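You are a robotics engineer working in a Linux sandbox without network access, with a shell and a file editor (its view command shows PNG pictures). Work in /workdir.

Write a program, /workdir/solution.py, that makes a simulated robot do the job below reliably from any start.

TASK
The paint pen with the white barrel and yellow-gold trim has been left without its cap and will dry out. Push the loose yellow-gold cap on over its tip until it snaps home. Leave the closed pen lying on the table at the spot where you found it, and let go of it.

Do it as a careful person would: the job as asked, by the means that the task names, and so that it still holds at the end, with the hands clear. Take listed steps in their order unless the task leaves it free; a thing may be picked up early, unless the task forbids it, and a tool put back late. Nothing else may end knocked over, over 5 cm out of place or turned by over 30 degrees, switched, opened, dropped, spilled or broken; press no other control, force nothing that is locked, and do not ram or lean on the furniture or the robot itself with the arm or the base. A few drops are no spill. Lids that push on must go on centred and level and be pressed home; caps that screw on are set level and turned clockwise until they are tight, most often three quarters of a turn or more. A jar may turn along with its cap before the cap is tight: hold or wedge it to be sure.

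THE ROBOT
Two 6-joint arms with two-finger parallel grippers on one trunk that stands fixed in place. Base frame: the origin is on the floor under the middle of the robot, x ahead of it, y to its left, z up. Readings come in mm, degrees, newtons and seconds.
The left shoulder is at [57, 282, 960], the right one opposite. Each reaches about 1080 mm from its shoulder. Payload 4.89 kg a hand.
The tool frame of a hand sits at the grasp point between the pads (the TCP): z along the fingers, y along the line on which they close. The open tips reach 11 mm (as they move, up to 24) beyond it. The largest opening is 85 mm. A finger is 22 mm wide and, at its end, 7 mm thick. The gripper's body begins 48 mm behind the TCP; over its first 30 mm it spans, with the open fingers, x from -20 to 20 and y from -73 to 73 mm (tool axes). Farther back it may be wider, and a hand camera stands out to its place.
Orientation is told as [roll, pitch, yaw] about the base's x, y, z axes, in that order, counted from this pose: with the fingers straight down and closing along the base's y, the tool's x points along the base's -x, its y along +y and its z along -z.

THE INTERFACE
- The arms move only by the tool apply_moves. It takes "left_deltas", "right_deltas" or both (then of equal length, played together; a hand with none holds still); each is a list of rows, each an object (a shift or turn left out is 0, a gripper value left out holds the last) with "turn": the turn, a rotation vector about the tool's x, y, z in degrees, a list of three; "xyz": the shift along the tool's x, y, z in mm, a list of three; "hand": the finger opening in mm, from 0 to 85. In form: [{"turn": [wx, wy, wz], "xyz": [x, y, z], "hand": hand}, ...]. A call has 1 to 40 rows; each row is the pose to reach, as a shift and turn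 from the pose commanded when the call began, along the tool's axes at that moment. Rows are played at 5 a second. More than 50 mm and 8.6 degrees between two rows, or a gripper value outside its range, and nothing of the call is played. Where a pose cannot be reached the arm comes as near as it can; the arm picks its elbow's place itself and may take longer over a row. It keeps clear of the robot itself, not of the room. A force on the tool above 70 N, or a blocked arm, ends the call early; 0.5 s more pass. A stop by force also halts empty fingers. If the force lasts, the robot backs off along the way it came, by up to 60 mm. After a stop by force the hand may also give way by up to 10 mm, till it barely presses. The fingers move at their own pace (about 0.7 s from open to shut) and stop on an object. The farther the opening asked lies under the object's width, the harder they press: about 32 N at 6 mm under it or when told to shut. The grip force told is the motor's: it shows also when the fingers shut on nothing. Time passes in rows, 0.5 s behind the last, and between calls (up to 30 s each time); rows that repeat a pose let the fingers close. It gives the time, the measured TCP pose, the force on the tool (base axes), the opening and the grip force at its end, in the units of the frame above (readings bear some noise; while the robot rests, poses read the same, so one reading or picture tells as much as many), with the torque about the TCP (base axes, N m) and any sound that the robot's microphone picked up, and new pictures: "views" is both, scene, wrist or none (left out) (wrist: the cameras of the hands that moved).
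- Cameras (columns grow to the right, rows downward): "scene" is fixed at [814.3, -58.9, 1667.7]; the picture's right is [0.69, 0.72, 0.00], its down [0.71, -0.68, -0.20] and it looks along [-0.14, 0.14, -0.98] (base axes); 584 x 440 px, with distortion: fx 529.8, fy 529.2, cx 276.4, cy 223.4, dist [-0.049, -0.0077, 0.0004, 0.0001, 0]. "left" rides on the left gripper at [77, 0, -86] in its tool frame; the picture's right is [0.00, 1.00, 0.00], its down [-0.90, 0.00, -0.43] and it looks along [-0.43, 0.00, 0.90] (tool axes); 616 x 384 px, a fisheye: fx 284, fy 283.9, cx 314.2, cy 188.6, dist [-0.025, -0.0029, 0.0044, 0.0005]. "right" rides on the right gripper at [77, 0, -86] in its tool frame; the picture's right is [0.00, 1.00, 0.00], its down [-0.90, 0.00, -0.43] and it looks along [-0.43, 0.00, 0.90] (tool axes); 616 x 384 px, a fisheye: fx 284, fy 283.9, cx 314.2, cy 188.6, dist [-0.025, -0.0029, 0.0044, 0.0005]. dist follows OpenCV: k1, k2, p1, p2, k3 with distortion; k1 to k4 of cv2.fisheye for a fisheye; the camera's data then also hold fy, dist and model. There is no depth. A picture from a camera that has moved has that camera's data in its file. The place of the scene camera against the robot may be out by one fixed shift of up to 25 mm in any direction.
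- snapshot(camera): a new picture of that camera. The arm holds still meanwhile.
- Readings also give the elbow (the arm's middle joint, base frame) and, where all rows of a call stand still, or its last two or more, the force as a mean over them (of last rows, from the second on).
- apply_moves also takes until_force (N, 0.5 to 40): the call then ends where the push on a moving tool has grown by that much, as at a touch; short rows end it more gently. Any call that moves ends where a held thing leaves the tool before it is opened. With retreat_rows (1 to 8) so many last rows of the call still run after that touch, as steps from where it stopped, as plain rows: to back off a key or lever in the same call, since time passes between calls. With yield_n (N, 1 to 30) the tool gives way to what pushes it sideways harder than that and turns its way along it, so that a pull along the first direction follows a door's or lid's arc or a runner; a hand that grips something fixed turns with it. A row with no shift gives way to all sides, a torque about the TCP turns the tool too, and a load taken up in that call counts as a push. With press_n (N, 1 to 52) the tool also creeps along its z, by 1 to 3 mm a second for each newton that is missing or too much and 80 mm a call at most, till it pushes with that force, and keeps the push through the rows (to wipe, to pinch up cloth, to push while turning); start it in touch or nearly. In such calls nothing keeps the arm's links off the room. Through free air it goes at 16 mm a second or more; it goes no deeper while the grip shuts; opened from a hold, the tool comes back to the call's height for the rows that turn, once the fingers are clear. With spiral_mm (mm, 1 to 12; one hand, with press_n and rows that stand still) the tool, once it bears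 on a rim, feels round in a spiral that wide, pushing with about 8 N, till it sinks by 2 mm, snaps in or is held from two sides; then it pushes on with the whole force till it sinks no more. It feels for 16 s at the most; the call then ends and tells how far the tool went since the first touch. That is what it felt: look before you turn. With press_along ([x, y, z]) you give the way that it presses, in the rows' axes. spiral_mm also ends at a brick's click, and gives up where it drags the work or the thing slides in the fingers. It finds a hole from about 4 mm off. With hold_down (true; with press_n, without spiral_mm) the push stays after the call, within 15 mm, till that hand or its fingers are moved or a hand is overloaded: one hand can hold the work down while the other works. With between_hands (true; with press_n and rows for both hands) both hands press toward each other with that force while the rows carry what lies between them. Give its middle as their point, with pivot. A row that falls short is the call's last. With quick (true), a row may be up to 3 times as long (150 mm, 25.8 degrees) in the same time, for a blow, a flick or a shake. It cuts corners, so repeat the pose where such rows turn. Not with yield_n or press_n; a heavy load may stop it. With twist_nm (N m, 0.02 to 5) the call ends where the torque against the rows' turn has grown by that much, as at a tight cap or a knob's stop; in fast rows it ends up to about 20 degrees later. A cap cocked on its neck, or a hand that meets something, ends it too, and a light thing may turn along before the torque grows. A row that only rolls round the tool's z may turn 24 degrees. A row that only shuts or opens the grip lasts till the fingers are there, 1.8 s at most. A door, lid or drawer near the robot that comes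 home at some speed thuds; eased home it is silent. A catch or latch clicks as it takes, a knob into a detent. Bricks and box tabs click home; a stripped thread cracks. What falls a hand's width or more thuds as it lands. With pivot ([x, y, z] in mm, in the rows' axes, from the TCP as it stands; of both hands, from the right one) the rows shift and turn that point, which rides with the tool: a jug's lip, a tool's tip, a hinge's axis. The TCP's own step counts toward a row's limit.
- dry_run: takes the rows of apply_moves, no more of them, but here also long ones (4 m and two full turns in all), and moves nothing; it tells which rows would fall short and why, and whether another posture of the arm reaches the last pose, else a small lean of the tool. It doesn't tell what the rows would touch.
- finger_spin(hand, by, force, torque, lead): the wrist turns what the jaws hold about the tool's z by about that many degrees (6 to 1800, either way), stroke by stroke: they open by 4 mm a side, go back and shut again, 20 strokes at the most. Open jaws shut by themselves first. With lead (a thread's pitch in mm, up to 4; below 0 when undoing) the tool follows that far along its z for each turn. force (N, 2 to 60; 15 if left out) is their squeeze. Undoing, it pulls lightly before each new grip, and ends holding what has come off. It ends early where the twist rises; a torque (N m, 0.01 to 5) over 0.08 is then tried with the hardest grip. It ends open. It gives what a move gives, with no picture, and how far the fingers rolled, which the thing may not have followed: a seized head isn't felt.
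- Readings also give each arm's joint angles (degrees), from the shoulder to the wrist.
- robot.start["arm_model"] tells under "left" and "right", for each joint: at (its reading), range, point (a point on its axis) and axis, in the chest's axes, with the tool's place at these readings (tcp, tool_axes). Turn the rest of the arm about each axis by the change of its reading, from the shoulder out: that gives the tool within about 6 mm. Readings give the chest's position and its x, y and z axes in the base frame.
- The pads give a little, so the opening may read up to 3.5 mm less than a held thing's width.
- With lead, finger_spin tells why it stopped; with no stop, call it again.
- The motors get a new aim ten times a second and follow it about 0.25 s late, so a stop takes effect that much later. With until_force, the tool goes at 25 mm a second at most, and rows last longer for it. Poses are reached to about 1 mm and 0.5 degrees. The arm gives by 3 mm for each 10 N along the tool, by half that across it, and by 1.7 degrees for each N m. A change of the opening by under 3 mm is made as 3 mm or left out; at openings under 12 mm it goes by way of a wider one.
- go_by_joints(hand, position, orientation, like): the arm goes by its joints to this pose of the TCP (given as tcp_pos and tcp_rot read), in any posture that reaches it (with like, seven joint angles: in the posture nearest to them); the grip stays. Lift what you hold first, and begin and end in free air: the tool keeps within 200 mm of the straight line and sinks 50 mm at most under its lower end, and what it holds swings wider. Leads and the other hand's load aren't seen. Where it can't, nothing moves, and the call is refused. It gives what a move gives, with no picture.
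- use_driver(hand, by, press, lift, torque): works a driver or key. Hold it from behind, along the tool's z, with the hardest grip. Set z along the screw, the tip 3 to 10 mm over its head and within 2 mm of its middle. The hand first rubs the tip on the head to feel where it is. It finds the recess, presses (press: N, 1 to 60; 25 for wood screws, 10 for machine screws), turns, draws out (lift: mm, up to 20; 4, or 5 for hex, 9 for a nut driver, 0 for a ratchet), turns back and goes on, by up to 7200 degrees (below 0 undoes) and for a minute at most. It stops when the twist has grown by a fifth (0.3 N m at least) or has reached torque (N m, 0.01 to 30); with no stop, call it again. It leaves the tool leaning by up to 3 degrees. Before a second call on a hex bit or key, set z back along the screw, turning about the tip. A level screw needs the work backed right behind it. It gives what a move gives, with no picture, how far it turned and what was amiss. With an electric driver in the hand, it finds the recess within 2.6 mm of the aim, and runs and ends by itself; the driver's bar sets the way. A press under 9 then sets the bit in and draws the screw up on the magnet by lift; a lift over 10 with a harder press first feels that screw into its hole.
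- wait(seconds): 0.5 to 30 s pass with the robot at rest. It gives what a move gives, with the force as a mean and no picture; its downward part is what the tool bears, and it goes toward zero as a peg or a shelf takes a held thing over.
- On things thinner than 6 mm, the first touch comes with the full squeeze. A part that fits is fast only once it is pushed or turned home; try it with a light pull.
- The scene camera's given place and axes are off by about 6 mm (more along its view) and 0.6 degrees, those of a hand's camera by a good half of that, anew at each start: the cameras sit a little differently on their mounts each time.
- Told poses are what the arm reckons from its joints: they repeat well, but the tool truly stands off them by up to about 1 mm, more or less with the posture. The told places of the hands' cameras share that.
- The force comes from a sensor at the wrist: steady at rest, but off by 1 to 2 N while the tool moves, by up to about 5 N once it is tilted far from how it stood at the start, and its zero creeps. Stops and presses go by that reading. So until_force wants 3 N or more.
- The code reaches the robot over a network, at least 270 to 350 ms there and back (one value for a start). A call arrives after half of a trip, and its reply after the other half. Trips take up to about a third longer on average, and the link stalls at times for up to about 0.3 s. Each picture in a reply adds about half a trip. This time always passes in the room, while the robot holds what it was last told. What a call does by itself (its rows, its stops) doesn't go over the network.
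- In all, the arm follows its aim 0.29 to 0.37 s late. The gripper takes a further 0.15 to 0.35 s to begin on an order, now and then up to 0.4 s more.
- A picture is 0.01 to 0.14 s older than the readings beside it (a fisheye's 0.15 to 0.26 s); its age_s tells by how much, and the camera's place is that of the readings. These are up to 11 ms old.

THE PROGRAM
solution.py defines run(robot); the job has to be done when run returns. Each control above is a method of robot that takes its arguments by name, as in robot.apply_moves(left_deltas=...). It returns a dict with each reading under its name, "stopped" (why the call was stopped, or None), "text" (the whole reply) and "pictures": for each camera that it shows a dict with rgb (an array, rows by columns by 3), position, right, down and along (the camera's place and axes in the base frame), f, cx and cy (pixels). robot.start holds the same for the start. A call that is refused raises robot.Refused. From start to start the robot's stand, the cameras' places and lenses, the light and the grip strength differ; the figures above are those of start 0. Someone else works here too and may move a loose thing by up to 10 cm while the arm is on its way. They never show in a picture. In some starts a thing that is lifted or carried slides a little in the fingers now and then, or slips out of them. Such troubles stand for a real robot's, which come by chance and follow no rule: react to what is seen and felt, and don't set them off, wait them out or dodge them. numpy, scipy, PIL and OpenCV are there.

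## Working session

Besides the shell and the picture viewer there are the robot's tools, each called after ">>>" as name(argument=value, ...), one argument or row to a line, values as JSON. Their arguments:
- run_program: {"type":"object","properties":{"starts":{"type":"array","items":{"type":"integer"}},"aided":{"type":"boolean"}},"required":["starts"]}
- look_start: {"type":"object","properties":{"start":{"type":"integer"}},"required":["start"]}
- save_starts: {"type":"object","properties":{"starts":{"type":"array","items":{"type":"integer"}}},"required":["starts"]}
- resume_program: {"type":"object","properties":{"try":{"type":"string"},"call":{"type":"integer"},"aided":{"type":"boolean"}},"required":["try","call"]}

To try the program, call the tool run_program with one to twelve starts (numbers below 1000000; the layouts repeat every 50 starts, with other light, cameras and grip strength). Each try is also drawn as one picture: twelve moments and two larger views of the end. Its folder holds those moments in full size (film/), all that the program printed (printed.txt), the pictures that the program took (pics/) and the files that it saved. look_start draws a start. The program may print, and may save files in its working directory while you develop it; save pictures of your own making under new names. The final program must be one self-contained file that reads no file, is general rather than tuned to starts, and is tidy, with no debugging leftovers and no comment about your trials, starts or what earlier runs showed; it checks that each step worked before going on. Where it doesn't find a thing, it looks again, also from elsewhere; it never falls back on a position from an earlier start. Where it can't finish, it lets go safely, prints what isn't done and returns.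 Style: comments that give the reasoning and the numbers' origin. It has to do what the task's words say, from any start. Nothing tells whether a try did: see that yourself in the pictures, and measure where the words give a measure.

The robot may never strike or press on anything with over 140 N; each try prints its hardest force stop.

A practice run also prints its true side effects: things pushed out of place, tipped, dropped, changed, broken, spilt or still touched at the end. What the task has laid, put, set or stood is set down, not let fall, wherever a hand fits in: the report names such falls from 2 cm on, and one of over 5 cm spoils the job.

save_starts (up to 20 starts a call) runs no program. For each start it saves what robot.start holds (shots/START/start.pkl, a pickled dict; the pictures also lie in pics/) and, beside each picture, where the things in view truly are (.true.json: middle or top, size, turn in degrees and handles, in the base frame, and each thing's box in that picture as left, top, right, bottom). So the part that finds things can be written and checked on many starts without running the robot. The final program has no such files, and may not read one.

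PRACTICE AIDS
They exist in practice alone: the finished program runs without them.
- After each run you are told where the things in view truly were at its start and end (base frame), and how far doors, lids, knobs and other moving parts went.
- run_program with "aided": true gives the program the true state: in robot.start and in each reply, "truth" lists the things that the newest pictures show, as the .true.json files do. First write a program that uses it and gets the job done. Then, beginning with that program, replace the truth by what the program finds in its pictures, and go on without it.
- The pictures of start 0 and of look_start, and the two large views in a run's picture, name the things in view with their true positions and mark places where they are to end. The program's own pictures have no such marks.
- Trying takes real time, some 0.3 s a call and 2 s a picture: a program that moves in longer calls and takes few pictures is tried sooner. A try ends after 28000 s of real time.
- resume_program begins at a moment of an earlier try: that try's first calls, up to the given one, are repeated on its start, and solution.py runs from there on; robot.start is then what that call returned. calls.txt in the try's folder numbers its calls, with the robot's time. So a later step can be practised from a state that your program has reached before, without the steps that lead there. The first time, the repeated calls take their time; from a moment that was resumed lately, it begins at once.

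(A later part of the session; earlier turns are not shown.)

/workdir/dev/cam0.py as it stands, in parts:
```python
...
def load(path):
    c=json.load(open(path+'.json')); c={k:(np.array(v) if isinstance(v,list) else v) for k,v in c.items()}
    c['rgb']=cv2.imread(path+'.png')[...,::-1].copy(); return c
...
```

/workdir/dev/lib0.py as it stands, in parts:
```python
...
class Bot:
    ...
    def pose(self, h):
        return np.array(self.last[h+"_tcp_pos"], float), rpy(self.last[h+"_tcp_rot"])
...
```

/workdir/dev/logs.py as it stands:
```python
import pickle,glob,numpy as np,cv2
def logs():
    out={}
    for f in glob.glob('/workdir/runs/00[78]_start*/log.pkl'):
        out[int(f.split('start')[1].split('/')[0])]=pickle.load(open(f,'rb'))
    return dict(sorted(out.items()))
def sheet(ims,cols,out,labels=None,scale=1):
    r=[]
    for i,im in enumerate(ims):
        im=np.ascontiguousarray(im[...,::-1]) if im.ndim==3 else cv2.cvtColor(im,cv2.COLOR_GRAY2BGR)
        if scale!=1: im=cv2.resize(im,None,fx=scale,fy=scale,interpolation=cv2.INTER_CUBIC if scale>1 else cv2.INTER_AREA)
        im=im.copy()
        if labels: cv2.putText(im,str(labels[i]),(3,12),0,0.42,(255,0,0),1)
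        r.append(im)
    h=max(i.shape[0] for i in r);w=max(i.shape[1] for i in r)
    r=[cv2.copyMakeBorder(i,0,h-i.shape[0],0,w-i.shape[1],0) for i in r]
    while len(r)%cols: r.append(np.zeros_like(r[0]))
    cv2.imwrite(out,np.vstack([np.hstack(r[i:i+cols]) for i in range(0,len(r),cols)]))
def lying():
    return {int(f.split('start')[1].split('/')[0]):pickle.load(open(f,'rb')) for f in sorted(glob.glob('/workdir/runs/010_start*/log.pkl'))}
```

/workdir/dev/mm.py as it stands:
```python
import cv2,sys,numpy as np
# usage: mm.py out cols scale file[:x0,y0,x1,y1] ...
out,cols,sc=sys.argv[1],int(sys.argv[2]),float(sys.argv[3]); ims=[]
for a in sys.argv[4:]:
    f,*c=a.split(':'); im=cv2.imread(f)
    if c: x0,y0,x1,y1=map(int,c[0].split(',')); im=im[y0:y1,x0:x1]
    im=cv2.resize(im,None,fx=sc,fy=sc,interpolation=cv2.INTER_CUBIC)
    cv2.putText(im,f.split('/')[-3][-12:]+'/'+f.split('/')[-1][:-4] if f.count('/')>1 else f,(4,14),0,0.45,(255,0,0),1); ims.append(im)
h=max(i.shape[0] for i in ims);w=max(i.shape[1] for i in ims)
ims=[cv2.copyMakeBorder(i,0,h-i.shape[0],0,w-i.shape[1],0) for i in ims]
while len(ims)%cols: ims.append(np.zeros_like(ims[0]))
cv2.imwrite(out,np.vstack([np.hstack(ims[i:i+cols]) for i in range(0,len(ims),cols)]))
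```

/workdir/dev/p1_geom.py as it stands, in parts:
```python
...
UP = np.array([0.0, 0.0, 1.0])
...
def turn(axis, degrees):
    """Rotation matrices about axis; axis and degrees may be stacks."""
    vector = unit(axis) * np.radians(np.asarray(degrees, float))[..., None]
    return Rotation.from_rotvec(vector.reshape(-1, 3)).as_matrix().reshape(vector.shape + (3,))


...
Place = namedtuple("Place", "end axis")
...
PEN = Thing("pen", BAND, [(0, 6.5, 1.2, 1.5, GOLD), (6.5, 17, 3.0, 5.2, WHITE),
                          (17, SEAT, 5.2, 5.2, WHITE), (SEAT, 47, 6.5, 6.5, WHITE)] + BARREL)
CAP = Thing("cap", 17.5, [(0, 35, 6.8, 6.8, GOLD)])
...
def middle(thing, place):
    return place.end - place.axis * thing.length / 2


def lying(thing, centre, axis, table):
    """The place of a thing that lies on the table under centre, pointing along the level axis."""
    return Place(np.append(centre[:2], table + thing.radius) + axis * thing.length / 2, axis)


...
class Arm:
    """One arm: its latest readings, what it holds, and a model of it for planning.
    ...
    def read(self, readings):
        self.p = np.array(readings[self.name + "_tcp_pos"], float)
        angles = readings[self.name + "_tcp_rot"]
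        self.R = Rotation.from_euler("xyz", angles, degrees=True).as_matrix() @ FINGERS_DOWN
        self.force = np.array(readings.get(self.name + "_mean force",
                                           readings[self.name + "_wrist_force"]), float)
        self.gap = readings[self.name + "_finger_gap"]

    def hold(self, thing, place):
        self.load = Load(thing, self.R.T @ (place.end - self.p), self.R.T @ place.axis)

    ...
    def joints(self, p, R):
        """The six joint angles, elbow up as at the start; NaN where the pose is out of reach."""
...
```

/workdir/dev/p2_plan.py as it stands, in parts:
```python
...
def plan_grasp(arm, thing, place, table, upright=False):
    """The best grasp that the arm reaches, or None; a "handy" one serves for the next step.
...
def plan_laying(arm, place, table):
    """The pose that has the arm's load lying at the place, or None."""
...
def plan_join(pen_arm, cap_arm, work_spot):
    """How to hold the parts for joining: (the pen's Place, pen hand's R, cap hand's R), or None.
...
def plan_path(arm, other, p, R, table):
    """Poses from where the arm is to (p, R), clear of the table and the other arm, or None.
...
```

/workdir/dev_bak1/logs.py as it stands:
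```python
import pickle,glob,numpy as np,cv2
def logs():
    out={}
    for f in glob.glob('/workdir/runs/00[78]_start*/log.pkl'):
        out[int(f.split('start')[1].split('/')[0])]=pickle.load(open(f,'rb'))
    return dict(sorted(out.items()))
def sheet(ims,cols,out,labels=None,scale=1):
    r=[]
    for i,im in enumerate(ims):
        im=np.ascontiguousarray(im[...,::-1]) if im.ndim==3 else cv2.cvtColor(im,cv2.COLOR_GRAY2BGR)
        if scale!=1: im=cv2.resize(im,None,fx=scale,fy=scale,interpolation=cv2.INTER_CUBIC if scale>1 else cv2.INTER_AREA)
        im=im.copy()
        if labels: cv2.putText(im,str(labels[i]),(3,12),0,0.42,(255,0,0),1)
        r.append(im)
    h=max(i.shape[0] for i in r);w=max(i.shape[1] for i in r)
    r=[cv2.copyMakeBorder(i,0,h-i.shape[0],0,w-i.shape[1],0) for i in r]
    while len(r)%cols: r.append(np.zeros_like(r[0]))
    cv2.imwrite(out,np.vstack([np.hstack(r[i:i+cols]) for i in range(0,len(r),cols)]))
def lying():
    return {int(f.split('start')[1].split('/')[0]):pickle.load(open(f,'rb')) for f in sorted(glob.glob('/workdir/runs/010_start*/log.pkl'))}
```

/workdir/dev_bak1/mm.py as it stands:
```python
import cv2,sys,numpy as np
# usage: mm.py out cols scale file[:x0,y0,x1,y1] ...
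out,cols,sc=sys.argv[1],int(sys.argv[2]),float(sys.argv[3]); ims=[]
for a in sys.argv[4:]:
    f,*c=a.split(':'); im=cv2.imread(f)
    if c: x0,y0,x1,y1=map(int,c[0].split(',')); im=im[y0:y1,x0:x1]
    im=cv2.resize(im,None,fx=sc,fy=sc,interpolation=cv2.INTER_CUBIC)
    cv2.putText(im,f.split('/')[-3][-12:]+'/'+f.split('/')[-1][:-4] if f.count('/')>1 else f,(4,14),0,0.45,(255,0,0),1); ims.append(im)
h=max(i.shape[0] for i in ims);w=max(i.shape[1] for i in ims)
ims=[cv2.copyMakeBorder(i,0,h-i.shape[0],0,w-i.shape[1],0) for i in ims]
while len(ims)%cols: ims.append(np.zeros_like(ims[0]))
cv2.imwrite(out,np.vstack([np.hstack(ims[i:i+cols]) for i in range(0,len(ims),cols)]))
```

>>> run_program(
  starts=[0,1,2,6,7,8,12,16],
)

```text
start 0: the program ran to its end; ended at 127 s after 64 calls; force stops 0; side effects: none; picture: runs/012_start0/film.png
truly, at the start (base frame, mm): paint pen middle [871.0, 113.0, 766.0], turned -1.0 degrees; pen cap middle [880.0, -99.0, 777.0], turned -90.0 degrees
truly, at the end (base frame, mm): paint pen middle [875.0, 111.0, 767.0], turned 179.0 degrees; pen cap middle [875.0, 165.0, 766.0], turned -1.0 degrees
truly, parts that move: brayer roller turns from 0 (shut) to 360 (open) degrees: 0.3 at the start, 0.3 to 0.3 on the way, 0.3 at the end; sepia ink pad lid turns from 0 (shut) to 170 (open) degrees: -0 at the start, -0 to -0 on the way, -0 at the end; heat tool switch slides from 0 (shut) to 12 (open) mm: 0 at the start, 0 to 0 on the way, 0 at the end
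[0] survey
    spot [868.5 112.7 769.5] [ -0.1 100.    0. ] table 763.0 cap [878.3 -98.3 780.5]
[3] fetch left pen
    at [872.1 112.7 766.3] [  1. 100.   0.] 0.65 cost 0.0 True lean 90 roll 0 skew 0 table 759.8
    load [65.7  0.1 19.8] 90.4 gap 12.5 table 760.9
[29] fetch right cap
    at [877.7 -99.8 778.4] [   0.    0. -100.] 0.61 cost 0.0 True lean 35 roll 0 skew 0 table 760.9
    load [13.8 -0.9 36.2] 35.1 gap 16.0 table 760.9
[52] join
    tri pen 0.9mm 0.4deg 0.46;    tri cap 1.3mm 0.5deg 0.67
    tri pen 0.2mm 0.0deg 0.46;    tri cap 0.8mm 0.4deg 0.69
 (25.8 2|2) (26.2 6|1) (26.2 11|2) (26.0 15|3) (27.2 18|4*) (27.2 2|1*) (27.3 -4|2*) (27.4 -6|2*)  snapped True snap
[97] finish
    load [67.1 -0.9 18.9] 90.8 gap 12.5 table 760.9
[105] put_back left
    cap_gap -0.35
Done: the cap is snapped home and the pen lies where it was found.

start 1: the program ran to its end; ended at 126 s after 64 calls; force stops 0; side effects: none; picture: runs/012_start1/film.png
truly, at the start (base frame, mm): paint pen middle [871.0, 163.0, 766.0], turned -1.0 degrees; pen cap middle [880.0, -49.0, 777.0], turned -90.0 degrees
truly, at the end (base frame, mm): paint pen middle [877.0, 163.0, 767.0], turned 179.0 degrees; pen cap middle [877.0, 217.0, 766.0], turned -1.0 degrees
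truly, parts that move: brayer roller turns from 0 (shut) to 360 (open) degrees: 0.3 at the start, 0.3 to 0.3 on the way, 0.3 at the end; sepia ink pad lid turns from 0 (shut) to 170 (open) degrees: -0 at the start, -0 to -0 on the way, -0 at the end
[0] survey
    spot [871.5 163.9 767. ] [  1.7 100.    0. ] table 760.5 cap [878. -47. 778.]
[4] fetch left pen
    at [871.4 163.4 764.8] [  1.9 100.    0. ] 0.69 cost 0.0 True lean 90 roll 0 skew 0 table 758.3
    load [65.9  0.  21.4] 89.6 gap 12.4 table 760.4
[30] fetch right cap
    at [879.1 -49.7 777.9] [   0.    0. -100.] 0.62 cost 0.0 True lean 35 roll 0 skew 0 table 760.4
    load [14.7 -0.5 35.7] 34.7 gap 15.9 table 760.4
[51] join
    tri pen 2.3mm 0.9deg 0.51;    tri cap 2.7mm 0.5deg 0.70
    tri pen 0.1mm 0.0deg 0.52;    tri cap 0.2mm 0.3deg 0.70
 (25.7 4|2) (25.6 9|1) (25.5 13|1) (25.4 16|1) (25.7 20|2) (26.8 23|3*) (26.6 6|1*) (26.8 -1|2*) (26.7 -4|3*)  snapped True snap
[96] finish
    load [66.3  0.8 18.5] 90.6 gap 12.4 table 760.4
[104] put_back left
    cap_gap -0.16
Done: the cap is snapped home and the pen lies where it was found.

start 2: the program ran to its end; ended at 252 s after 126 calls; force stops 0; side effects: none; picture: runs/012_start2/film.png
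truly, at the start (base frame, mm): paint pen middle [971.0, 113.0, 766.0], turned -1.0 degrees
truly, at the end (base frame, mm): paint pen middle [964.0, 112.0, 767.0], turned 1.0 degrees; pen cap middle [964.0, 166.0, 767.0], turned -179.0 degrees
truly, parts that move: brayer roller turns from 0 (shut) to 360 (open) degrees: 0.3 at the start, 0.3 to 0.3 on the way, 0.3 at the end; sepia ink pad lid turns from 0 (shut) to 170 (open) degrees: -0 at the start, -0 to -0 on the way, -0 at the end; teal paint flip lid turns from 0 (shut) to 160 (open) degrees: -0 at the start, -0 to -0 on the way, -0 at the end; white paint flip lid turns from 0 (shut) to 160 (open) degrees: -0 at the start, -0 to -0 on the way, -0 at the end; heat tool switch slides from 0 (shut) to 12 (open) mm: 0 at the start, 0 to 0 on the way, 0 at the end
[0] survey
    spot [969.3 112.6 767.1] [  0.7 100.    0. ] table 760.6 cap [980.8 -97.6 778.1]
[4] fetch left pen
    at [1034.5  152.2  765. ] [10.5 99.4  0. ] 0.48 cost 8.9 True lean 55 roll 5 skew 45 table 758.5
Setback: the fingers missed the pen.
[35] recover
[40] fetch left pen
    at [1042.5  146.4  767.2] [54.  84.2  0. ] 0.54 cost 5.7 True lean 55 roll 5 skew 30 table 760.7
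Setback: the pen does not sit in the fingers as it should.
[74] recover
[74] put_down left
[83] fetch left pen
    at [1043.4  144.6  767.2] [86.8 49.7  0. ] 0.65 cost 3.1 True lean 60 roll 10 skew 0 table 760.7
    load [55.8  0.2 60.6] 59.6 gap 12.7 table 760.7
[116] fetch right cap
    at [978.3 -98.9 778.2] [   0.    0. -100.] 0.64 cost 0.0 True lean 35 roll 0 skew 0 table 760.7
    load [14.6 -0.1 35. ] 35.1 gap 16.1 table 760.7
[138] join
Setback: the pen slipped out of the fingers.
[148] recover
[152] fetch left pen
    at [1005.6   96.7  767.2] [-79.8  60.3   0. ] 0.57 cost 1.7 True lean 110 roll 5 skew 0 table 760.7
    load [60.   0.  -2.3] 115.5 gap 12.7 table 760.7
[177] join
    tri pen 1.2mm 1.5deg 0.43;    tri cap 3.1mm 1.6deg 0.63
    tri pen 0.4mm 0.1deg 0.43;    tri cap 0.8mm 0.8deg 0.61
 (26.1 3|2) (26.1 7|2) (26.0 12|2) (25.7 15|3) (27.4 17|4*) (27.5 3|2*) (27.3 -1|1*) (27.3 -5|1*)  snapped True snap
[220] finish
    load [59.8  0.1 -1.7] 115.5 gap 12.4 table 760.7
[228] put_back left
    cap_gap -0.67
Done: the cap is snapped home and the pen lies where it was found.

start 6: the program ran to its end; ended at 160 s after 81 calls; force stops 0; side effects: none; picture: runs/012_start6/film.png
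truly, at the start (base frame, mm): paint pen middle [871.0, 163.0, 766.0], turned -1.0 degrees; pen cap middle [880.0, -49.0, 777.0], turned -90.0 degrees
truly, at the end (base frame, mm): paint pen middle [876.0, 164.0, 767.0], turned 179.0 degrees; pen cap middle [876.0, 218.0, 766.0], turned -1.0 degrees
truly, parts that move: brayer roller turns from 0 (shut) to 360 (open) degrees: 0.3 at the start, 0.3 to 0.3 on the way, 0.3 at the end; sepia ink pad lid turns from 0 (shut) to 170 (open) degrees: -0 at the start, -0 to -0 on the way, -0 at the end; heat tool switch slides from 0 (shut) to 12 (open) mm: 0 at the start, 0 to 0 on the way, 0 at the end; teal paint flip lid turns from 0 (shut) to 160 (open) degrees: -0 at the start, -0 to -0 on the way, -0 at the end
[0] survey
    find pen None
    spot [869.9 163.7 765.6] [  0.5 100.    0. ] table 759.1 cap [876.8 -45.9 776.6]
[4] fetch left pen
    at [870.4 162.2 763.4] [  1. 100.   0.] 0.69 cost 0.0 True lean 90 roll 0 skew 0 table 756.9
    load [65.1 -0.4 21.5] 89.6 gap 12.4 table 760.3
[29] fetch right cap
    find cap None
    find cap None
    find cap None
    find cap None
    find cap None
    find cap None
    find cap None
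    find cap None
    at [877.4 -49.  777.8] [   0.    0. -100.] 0.64 cost 0.0 True lean 35 roll 0 skew 0 table 760.3
    load [14.8 -0.3 35.8] 34.7 gap 16.1 table 760.3
[88] join
    tri pen 3.3mm 0.5deg 0.50;    tri cap 1.6mm 0.6deg 0.71
    tri pen 0.2mm 0.2deg 0.50;    tri cap 0.4mm 0.1deg 0.70
 (25.2 8|3) (25.5 11|3) (25.4 15|4) (26.4 19|6*) (26.4 7|3*) (26.7 2|3*) (26.6 -1|2*)  snapped True snap
[130] finish
    load [67.5 -0.1 17.8] 91.0 gap 12.4 table 760.3
[138] put_back left
    cap_gap -0.17
Done: the cap is snapped home and the pen lies where it was found.

start 7: the program ran to its end; ended at 423 s after 237 calls; force stops 0; side effects: none; picture: runs/012_start7/film.png
truly, at the start (base frame, mm): paint pen middle [971.0, 113.0, 766.0], turned -1.0 degrees; pen cap middle [980.0, -99.0, 777.0], turned -90.0 degrees
truly, at the end (base frame, mm): paint pen middle [970.0, 110.0, 766.0], turned -1.0 degrees; pen cap middle [956.0, -132.0, 767.0], turned -94.0 degrees
truly, parts that move: brayer roller turns from 0 (shut) to 360 (open) degrees: 0.3 at the start, 0.3 to 0.3 on the way, 0.3 at the end; sepia ink pad lid turns from 0 (shut) to 170 (open) degrees: -0 at the start, -0 to -0 on the way, -0 at the end; teal paint flip lid turns from 0 (shut) to 160 (open) degrees: -0 at the start, -0 to -0 on the way, -0 at the end; white paint flip lid turns from 0 (shut) to 160 (open) degrees: -0 at the start, -0 to -0 on the way, -0 at the end; heat tool switch slides from 0 (shut) to 12 (open) mm: 0 at the start, 0 to 0 on the way, 0 at the end
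etch left pen
    at [1046.4   82.2  765.8] [-37.2  92.8   0. ] 0.55 cost 11.0 False lean 130 roll 3 skew 15 table 759.3
[63] set_aside left
[73] fetch left pen
    at [940.8 118.7 765.8] [-51.7  85.6   0. ] 0.62 cost 0.2 True lean 100 roll 0 skew 0 table 759.3
    load [63.4 -0.1 10.8] 99.6 gap 12.9 table 759.3
[96] fetch right cap
    at [980.1 -99.  776.8] [   0.    0. -100.] 0.63 cost 0.0 True lean 35 roll 0 skew 0 table 759.3
    load [13.8 -0.8 36. ] 35.0 gap 16.1 table 759.3
[117] join
Setback: the cap slipped out of the fingers.
[131] recover
[135] fetch right cap
Setback: the pen slipped out of the fingers.
[138] recover
[145] fetch left pen
    at [1010.6   73.6  765.8] [-51.6 -85.7   0. ] 0.47 cost 8.6 True lean 55 roll -5 skew 45 table 759.3
Setback: the pen slipped out of the fingers.
[182] recover
[186] fetch left pen
    at [1013.    74.3  765.8] [ 11.6 -99.3   0. ] 0.53 cost 4.0 True lean 65 roll -15 skew 0 table 759.3
    load [59.2 -0.  57.2] 64.4 gap 12.2 table 759.3
[218] fetch right cap
[223] tell_ends right
Setback: the pen slipped out of the fingers.
[230] recover
[234] fetch left pen
    at [1009.8  115.8  765.8] [ 14.9 -98.9   0. ] 0.51 cost 2.8 True lean 70 roll -13 skew 0 table 759.3
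    load [61.2  0.5 50.4] 69.2 gap 12.9 table 759.3
[269] fetch right cap
[273] tell_ends right
Setback: the cap is no longer seen as it was.
[278] recover
[282] fetch right cap
[284] tell_ends right
Setback: the cap is no longer seen as it was.
[290] recover
[295] fetch right cap
[297] tell_ends right
Setback: the cap is no longer seen as it was.
[303] recover
[307] fetch right cap
[309] tell_ends right
Setback: the cap is no longer seen as it was.
[315] recover
[319] fetch right cap
[321] tell_ends right
Setback: the cap is no longer seen as it was.
[327] recover
[330] fetch right cap
[333] tell_ends right
Setback: the cap is no longer seen as it was.
[338] recover
[342] fetch right cap
[345] tell_ends right
Setback: the cap is no longer seen as it was.
[350] recover
[355] fetch right cap
[357] tell_ends right
Setback: the cap is no longer seen as it was.
[362] recover
[367] fetch right cap
[369] tell_ends right
Setback: the cap is no longer seen as it was.
[374] recover
[378] fetch right cap
[381] tell_ends right
Setback: the cap is no longer seen as it was.
[386] recover
[390] fetch right cap
[392] tell_ends right
Setback: the cap is no longer seen as it was.
Not done: the pen is not capped, because too many steps went wrong.
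[401] put_back left

start 8: the program ran to its end; ended at 204 s after 107 calls; force stops 0; side effects: gold marker was pushed out of place; picture: runs/012_start8/film.png
truly, at the start (base frame, mm): paint pen middle [921.0, 113.0, 766.0], turned -1.0 degrees; pen cap middle [930.0, -99.0, 777.0], turned -90.0 degrees
truly, at the end (base frame, mm): paint pen middle [942.0, 137.0, 766.0], turned 97.0 degrees; pen cap middle [912.0, -61.0, 766.0], turned 155.0 degrees
truly, parts that move: brayer roller turns from 0 (shut) to 360 (open) degrees: 0.3 at the start, 0.3 to 0.3 on the way, 0.3 at the end; sepia ink pad lid turns from 0 (shut) to 170 (open) degrees: -0 at the start, -0 to -0 on the way, -0 at the end; teal paint flip lid turns from 0 (shut) to 160 (open) degrees: -0 at the start, -0 to -0 on the way, -0 at the end; white paint flip lid turns from 0 (shut) to 160 (open) degrees: -0 at the start, -0 to -0 on the way, -0 at the end
[0] survey
    spot [920.6 112.9 771.7] [  1.3 100.    0. ] table 765.2 cap [927.5 -95.5 782.7]
[4] fetch left pen
    at [921.9 112.9 766.5] [  1.8 100.    0. ] 0.64 cost 0.1 True lean 95 roll 3 skew 0 table 760.0
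    load [65.5  0.3 16.9] 93.9 gap 12.8 table 760.5
[30] fetch right cap
    at [926.6 -99.4 778. ] [   0.    0. -100.] 0.68 cost 0.0 True lean 35 roll 0 skew 0 table 760.5
    load [14.7 -1.4 36.5] 35.4 gap 15.9 table 760.5
[51] join
Setback: the cap slipped out of the fingers.
[69] recover
[73] fetch right cap
[83] tell_ends right
    find cap None
Setback: the cap went out of sight.
[87] recover
[87] fetch right cap
[90] tell_ends right
    find cap None
Setback: the cap went out of sight.
[94] recover
[94] fetch right cap
[97] tell_ends right
    find cap None
Setback: the cap went out of sight.
[101] recover
[101] fetch right cap
[104] tell_ends right
    find cap None
Setback: the cap went out of sight.
[108] recover
[108] fetch right cap
[111] tell_ends right
    find cap None
Setback: the cap went out of sight.
[115] recover
[115] fetch right cap
[118] tell_ends right
    find cap None
Setback: the cap went out of sight.
[122] recover
[122] fetch right cap
[125] tell_ends right
    find cap None
Setback: the cap went out of sight.
[129] recover
[129] fetch right cap
[132] tell_ends right
    find cap None
Setback: the cap went out of sight.
[136] recover
[136] fetch right cap
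[139] tell_ends right
    find cap None
Setback: the cap went out of sight.
[143] recover
[143] fetch right cap
[147] tell_ends right
    find cap None
Setback: the cap went out of sight.
[150] recover
[150] fetch right cap
[154] tell_ends right
    find cap None
Setback: the cap went out of sight.
[157] recover
[157] fetch right cap
[161] tell_ends right
    find cap None
Setback: the cap went out of sight.
[164] recover
[164] fetch right cap
[168] tell_ends right
    find cap None
Setback: the cap went out of sight.
[171] recover
[171] fetch right cap
[175] tell_ends right
    find cap None
Setback: the cap went out of sight.
[178] recover
[178] fetch right cap
[182] tell_ends right
    find cap None
Setback: the cap went out of sight.
Not done: the pen is not capped, because too many steps went wrong.
[191] put_back left

start 12: the program ran to its end; ended at 61 s after 31 calls; force stops 0; side effects: none; picture: runs/012_start12/film.png
truly, at the start (base frame, mm): paint pen middle [971.0, 113.0, 766.0], turned -1.0 degrees; pen cap middle [980.0, -99.0, 777.0], turned -90.0 degrees
truly, at the end (base frame, mm): paint pen middle [974.0, 115.0, 766.0], turned -1.0 degrees; pen cap middle [980.0, -99.0, 777.0], turned -90.0 degrees
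truly, parts that move: brayer roller turns from 0 (shut) to 360 (open) degrees: 0.3 at the start, 0.3 to 0.3 on the way, 0.3 at the end; sepia ink pad lid turns from 0 (shut) to 170 (open) degrees: -0 at the start, -0 to -0 on the way, -0 at the end
[0] survey
    spot [971.9 113.6 765.7] [  2.5 100.    0. ] table 759.2 cap [978.2 -94.  776.7]
[4] fetch left pen
    at [913.1  53.5 764.7] [-32.1  94.7   0. ] 0.66 cost 0.2 True lean 100 roll 0 skew 0 table 758.2
    load [64.3  0.6 10.5] 100.4 gap 12.7 table 760.6
[36] fetch right cap
[42] tell_ends right
Not done: the pen is not capped, because the cap lies out of reach.
[47] put_back left

start 16: the program ran to its end; ended at 130 s after 64 calls; force stops 0; side effects: none; picture: runs/012_start16/film.png
truly, at the start (base frame, mm): paint pen middle [871.0, 163.0, 766.0], turned -1.0 degrees; pen cap middle [880.0, -49.0, 777.0], turned -90.0 degrees
truly, at the end (base frame, mm): paint pen middle [878.0, 161.0, 767.0], turned 178.0 degrees; pen cap middle [879.0, 215.0, 766.0], turned -2.0 degrees
truly, parts that move: brayer roller turns from 0 (shut) to 360 (open) degrees: 0.3 at the start, 0.3 to 0.3 on the way, 0.3 at the end; sepia ink pad lid turns from 0 (shut) to 170 (open) degrees: -0 at the start, -0 to -0 on the way, -0 at the end
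[0] survey
    spot [871.8 162.  767.2] [  2.3 100.    0. ] table 760.7 cap [880.  -50.4 778.2]
[4] fetch left pen
    at [870.3 162.8 765. ] [  2.2 100.    0. ] 0.67 cost 0.0 True lean 90 roll 0 skew 0 table 758.5
    load [65.5 -0.7 21.3] 89.7 gap 12.5 table 760.5
[31] fetch right cap
    at [877.4 -49.1 778. ] [   0.    0. -100.] 0.67 cost 0.0 True lean 35 roll 0 skew 0 table 760.5
    load [14.3 -1.  35.6] 35.0 gap 16.0 table 760.5
[53] join
    tri pen 2.5mm 0.8deg 0.50;    tri cap 1.8mm 0.5deg 0.68
    tri pen 0.1mm 0.1deg 0.49;    tri cap 0.5mm 0.8deg 0.69
 (26.0 6|3) (26.0 10|3) (26.2 14|3) (26.2 17|2) (26.5 21|3) (28.2 23|3*) (28.4 7|3*) (28.4 2|4*) (28.4 -1|5*)  snapped True snap
[100] finish
    load [65.1 -0.  19.2] 89.9 gap 12.5 table 760.5
[107] put_back left
    cap_gap -0.38
Done: the cap is snapped home and the pen lies where it was found.
```

```bash
cd /workdir; for s in 6 7 8 12; do echo $s; ls runs/012_start$s/pics/*.png | xargs -n1 basename | tr '\n' ' '; echo; done; cat runs/012_start6/pics/000_scene.json; head -12 runs/012_start7/printed.txt
```

```text
6
000_left.png 000_right.png 000_scene.png 002_left.png 003_scene.png 005_left.png 008_left.png 010_left.png 012_left.png 021_left.png 025_right.png 028_scene.png 030_right.png 033_right.png 035_right.png 039_right.png 042_right.png 044_right.png 047_right.png 049_right.png 052_right.png 054_right.png 056_right.png 063_right.png 071_left.png 072_right.png 075_left.png 076_right.png 093_left.png 101_left.png 
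7
000_left.png 000_right.png 000_scene.png 002_left.png 003_scene.png 005_left.png 008_left.png 010_left.png 012_left.png 015_left.png 017_left.png 029_left.png 031_left.png 034_left.png 036_left.png 053_left.png 055_left.png 058_left.png 060_left.png 069_left.png 073_right.png 076_right.png 078_right.png 080_right.png 087_right.png 106_left.png 110_left.png 112_left.png 114_left.png 129_left.png 132_left.png 135_left.png 137_left.png 145_left.png 148_right.png 151_right.png 160_left.png 163_left.png 165_left.png 168_left.png 175_left.png 178_right.png 180_right.png 182_right.png 186_right.png 189_right.png 191_right.png 195_right.png 197_right.png 200_right.png 204_right.png 206_right.png 208_right.png 213_right.png 215_right.png 217_right.png 221_right.png 223_right.png 226_right.png 230_right.png 232_right.png 234_right.png 239_right.png 241_right.png 243_right.png 247_right.png 249_right.png 251_right.png 256_right.png 258_right.png 260_right.png 264_right.png 266_right.png 269_right.png 
8
000_left.png 000_right.png 000_scene.png 002_left.png 003_scene.png 005_left.png 008_left.png 010_left.png 012_left.png 021_left.png 025_right.png 028_right.png 030_right.png 032_right.png 039_right.png 054_right.png 057_right.png 059_right.png 062_right.png 064_right.png 067_right.png 069_right.png 072_right.png 074_right.png 077_right.png 079_right.png 082_right.png 084_right.png 087_right.png 089_right.png 092_right.png 094_right.png 096_right.png 099_right.png 101_right.png 104_right.png 106_right.png 108_right.png 111_right.png 113_right.png 115_right.png 118_right.png 120_right.png 122_right.png 125_right.png 
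12
000_left.png 000_right.png 000_scene.png 002_left.png 003_scene.png 005_left.png 008_left.png 010_left.png 012_left.png 015_left.png 017_left.png 027_left.png 031_right.png 
{"position": [456.8, -6.3, 1651.2], "right": [0.1588, -0.9873, 0.0], "down": [-0.9012, -0.145, -0.4084], "along": [0.4032, 0.0649, -0.9128], "f": 513.0, "cx": 276.4, "cy": 223.4, "fy": 512.4, "dist": [-0.049, -0.0077, 0.0004, 0.0001, 0], "model": "radial", "age_s": 0.024}[0] survey
    spot [971.2 110.6 767.4] [  1.7 100.    0. ] table 760.9 cap [979.2 -96.8 778.4]
[3] fetch left pen
    at [1041.2   78.8  765.6] [  1.7 100.    0. ] 0.57 cost 12.4 False lean 125 roll 3 skew 45 table 759.1
Setback: the fingers missed the pen.
[35] recover
[40] fetch left pen
    at [1046.4   82.2  765.8] [-37.2  92.8   0. ] 0.55 cost 11.0 False lean 130 roll 3 skew 15 table 759.3
[63] set_aside left
[73] fetch left pen
    at [940.8 118.7 765.8] [-51.7  85.6   0. ] 0.62 cost 0.2 True lean 100 roll 0 skew 0 table 759.3
    load [63.4 -0.1 10.8] 99.6 gap 12.9 table 759.3
```

```bash
cd /workdir; R=runs/012_start; python dev/mm.py /tmp/a.png 3 1 ${R}6/pics/003_scene.png ${R}6/pics/025_right.png ${R}6/pics/049_right.png ${R}7/pics/178_right.png ${R}7/pics/180_right.png ${R}7/pics/182_right.png ${R}8/pics/054_right.png ${R}8/pics/057_right.png ${R}8/pics/059_right.png ${R}12/pics/031_right.png ${R}7/pics/017_left.png ${R}7/pics/029_left.png
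```

```text
(no output)
```

View /tmp/a.png

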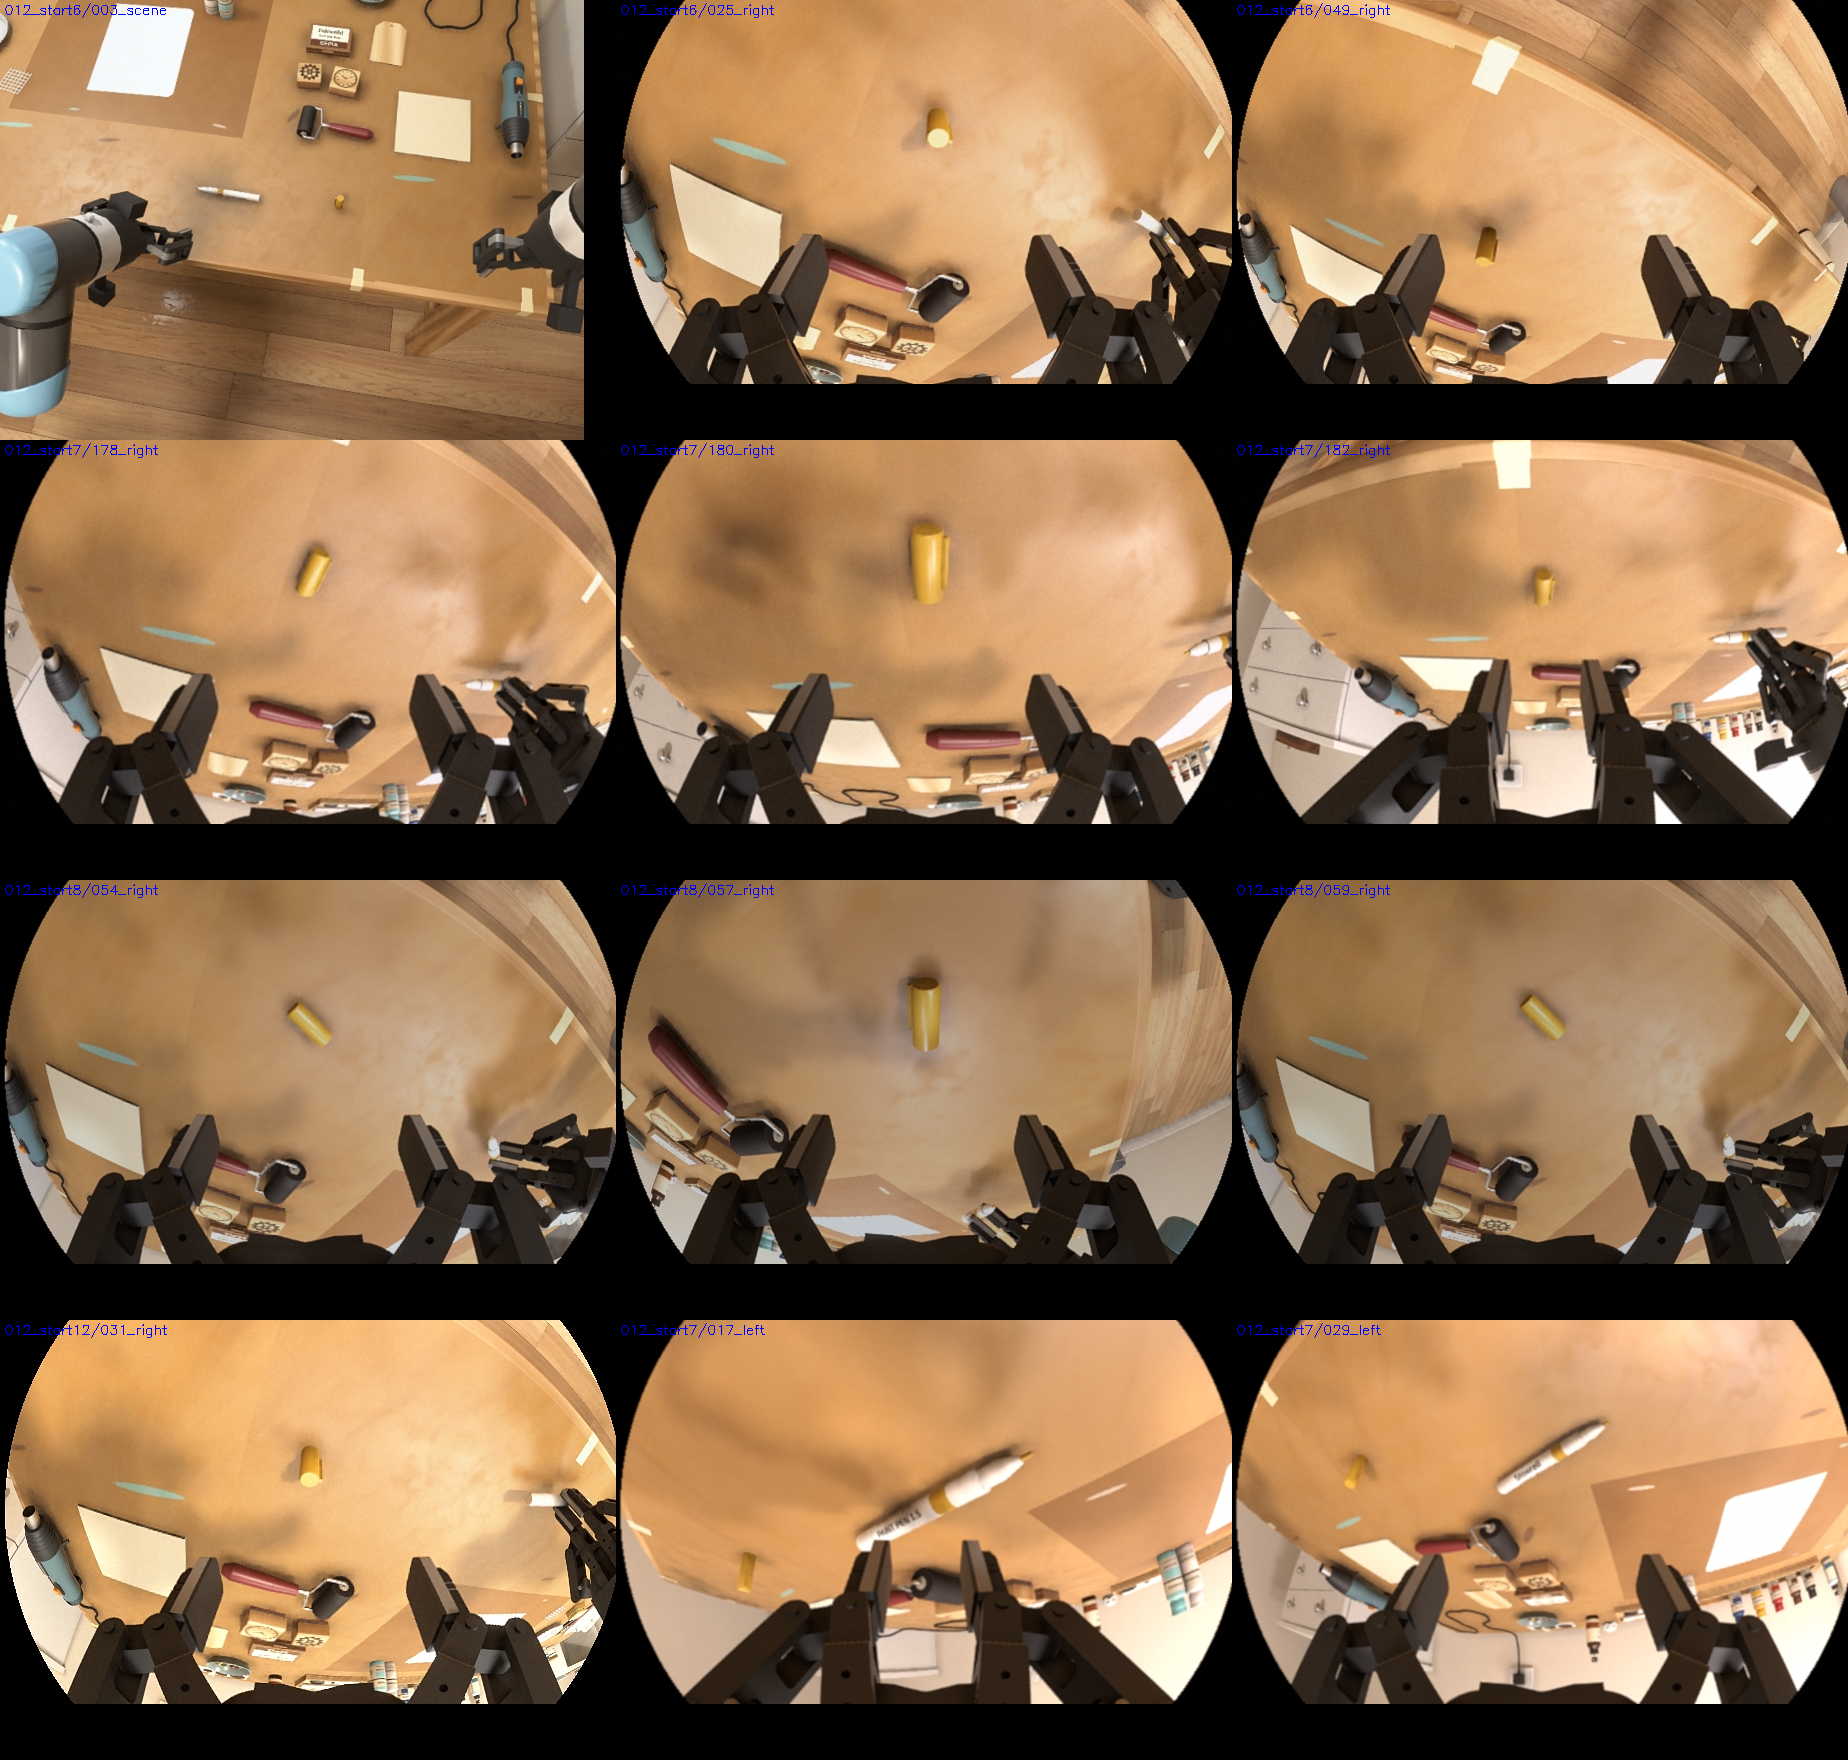

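View /workdir/runs/012_start8/film.png

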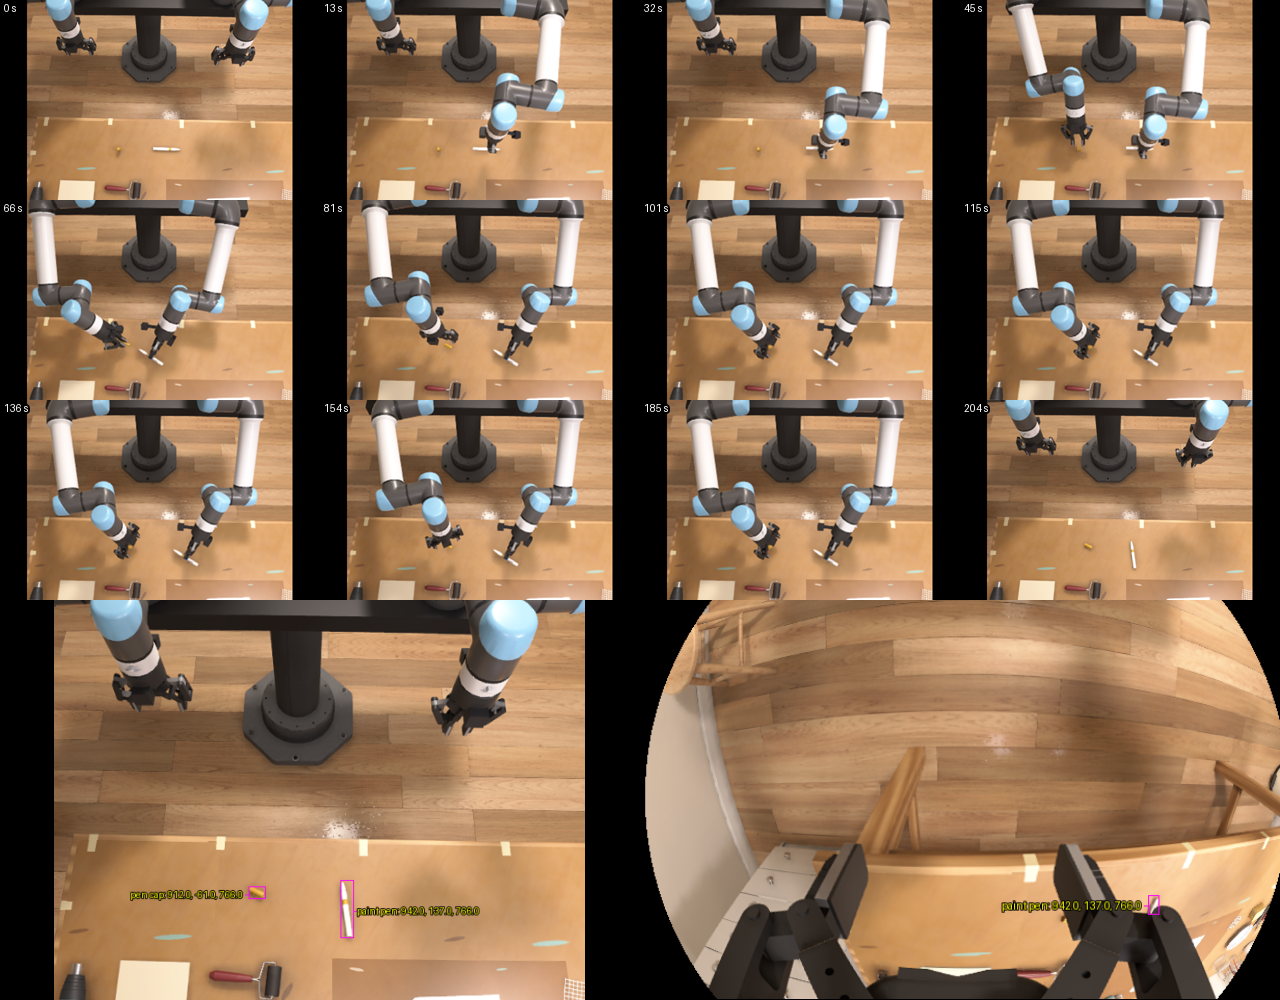

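```bash
cd /workdir/dev; cat > t21.py <<'EOF'
import cv2,numpy as np
from logs import sheet
R='/workdir/runs/012_start'
fs=['6/pics/025_right','7/pics/182_right','8/pics/057_right','12/pics/031_right','0/pics/032_right','6/pics/003_scene']
import glob
ims=[]
for f in fs:
    p=R+f+'.png'
    im=cv2.imread(p)
    if im is None: continue
    rgb=cv2.GaussianBlur(im[...,::-1].astype(np.float32),(0,0),0.8)+8
    r,g,b=np.moveaxis(rgb,-1,0)
    t=b/g; y=(b+1.15*r)/g
    c=lambda a:a[40:300,150:470]
    ims+=[c(im[...,::-1]),c(np.uint8(np.clip(t,0,1)*255)),c(np.uint8(np.clip((y-np.median(c(y))+0.5)/0.8,0,1)*255))]
sheet(ims,6,'/tmp/a.png')
EOF
python t21.py
```

```text
[ WARN:0@0.060] global loadsave.cpp:275 findDecoder imread_('/workdir/runs/012_start0/pics/032_right.png'): can't open/read file: check file path/integrity
```

View /tmp/a.png

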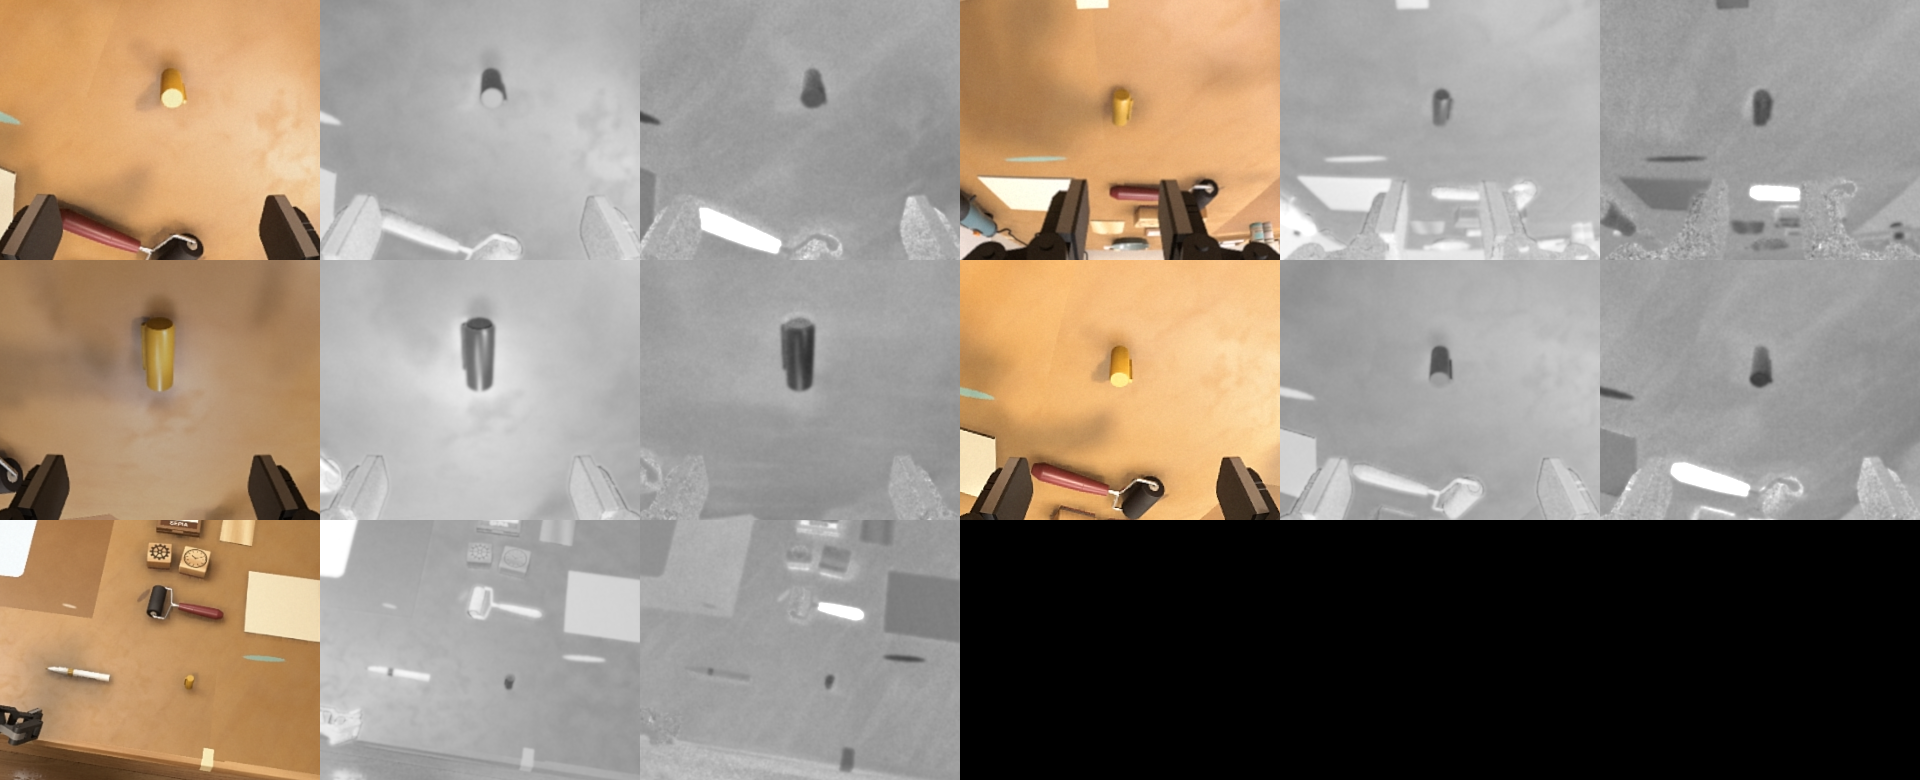

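```bash
cd /workdir/dev; tail -8 ../runs/012_start8/calls.txt; cat > t22.py <<'EOF'
exec(open('p1_geom.py').read()+open('p2_plan.py').read())
import pickle,time
np.set_printoptions(precision=0,suppress=True)
st=pickle.load(open('/workdir/shots/8/start.pkl','rb'))
x,y=921,113
L,Rr=Arm('left',st),Arm('right',st)
pen=Place(np.array([x,y+63,766.5]),Y); cap=Place(np.array([x+9,y-212,760.]),-UP); work=np.array([x+4,y-106,760.])
g=plan_grasp(L,PEN,pen,760); L.p,L.R=g.p,g.R; L.hold(PEN,g.place); L.p=L.p+[0,50,20]
c=plan_grasp(Rr,CAP,cap,760); Rr.p,Rr.R=c.p,c.R; Rr.hold(CAP,cap); Rr.p=Rr.p+20*UP
pl,RP,RC=plan_join(L,Rr,work)
L.p,L.R=pl.end-RP@L.load.end,RP; print(L.p); L.p[1]=199
Rr.p,Rr.R=Rr.home; Rr.load=None
print(L.joints(L.p,L.R))
for d in (0,10,-10,30,-30,60,-60,90,-90):
    place=lying(PEN,middle(PEN,pen),turn(UP,d)@Y,760); pose=plan_laying(L,place,760)
    print(d,pose and L.joints(*pose),pose and plan_path(L,Rr,pose[0]+18*UP,pose[1],760) is not None)
EOF
python t22.py; cd ..; ls runs/012_start2/pics/*.png | xargs -n1 basename | tr '\n' ' '; python dev/mm.py /tmp/a.png 3 1 runs/012_start8/film/1[01]*.png runs/012_start8/pics/122_right.png runs/012_start8/pics/125_right.png
```

```text
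100 185.4 s apply_moves
101 185.7 s snapshot
102 190.6 s apply_moves
103 194.8 s apply_moves
104 196.7 s wait
105 198.6 s apply_moves
106 200.3 s apply_moves
107 204.1 s apply_moves
[952.  47. 809.]
[ -0.  61.  70. 171.  69.  73.]
0 [ 10.  71.  30. 104.  86. -80.] True
10 [ 10.  71.  31. 106.  86. -70.] True
-10 [ 10.  72.  28. 103.  85. -90.] True
30 [ 10.  72.  29. 104.  86. -50.] True
-30 [  10.   71.   31.  104.   84. -111.] True
60 [ 11.  71.  31. 107.  88. -19.] True
-60 [   9.   72.   27.  100.   81. -142.] True
90 [ 11.  71.  31. 107.  91.  11.] True
-90 None None
000_left.png 000_right.png 000_scene.png 002_left.png 003_scene.png 005_left.png 008_left.png 010_left.png 012_left.png 015_left.png 017_left.png 030_left.png 034_left.png 036_left.png 039_left.png 048_left.png 057_left.png 061_left.png 063_left.png 066_left.png 074_left.png 078_right.png 081_right.png 083_right.png 085_right.png 091_right.png 101_left.png 103_left.png 106_left.png 108_left.png 116_left.png 124_left.png 125_right.png 127_left.png 128_right.png 145_left.png 152_left.png 
```

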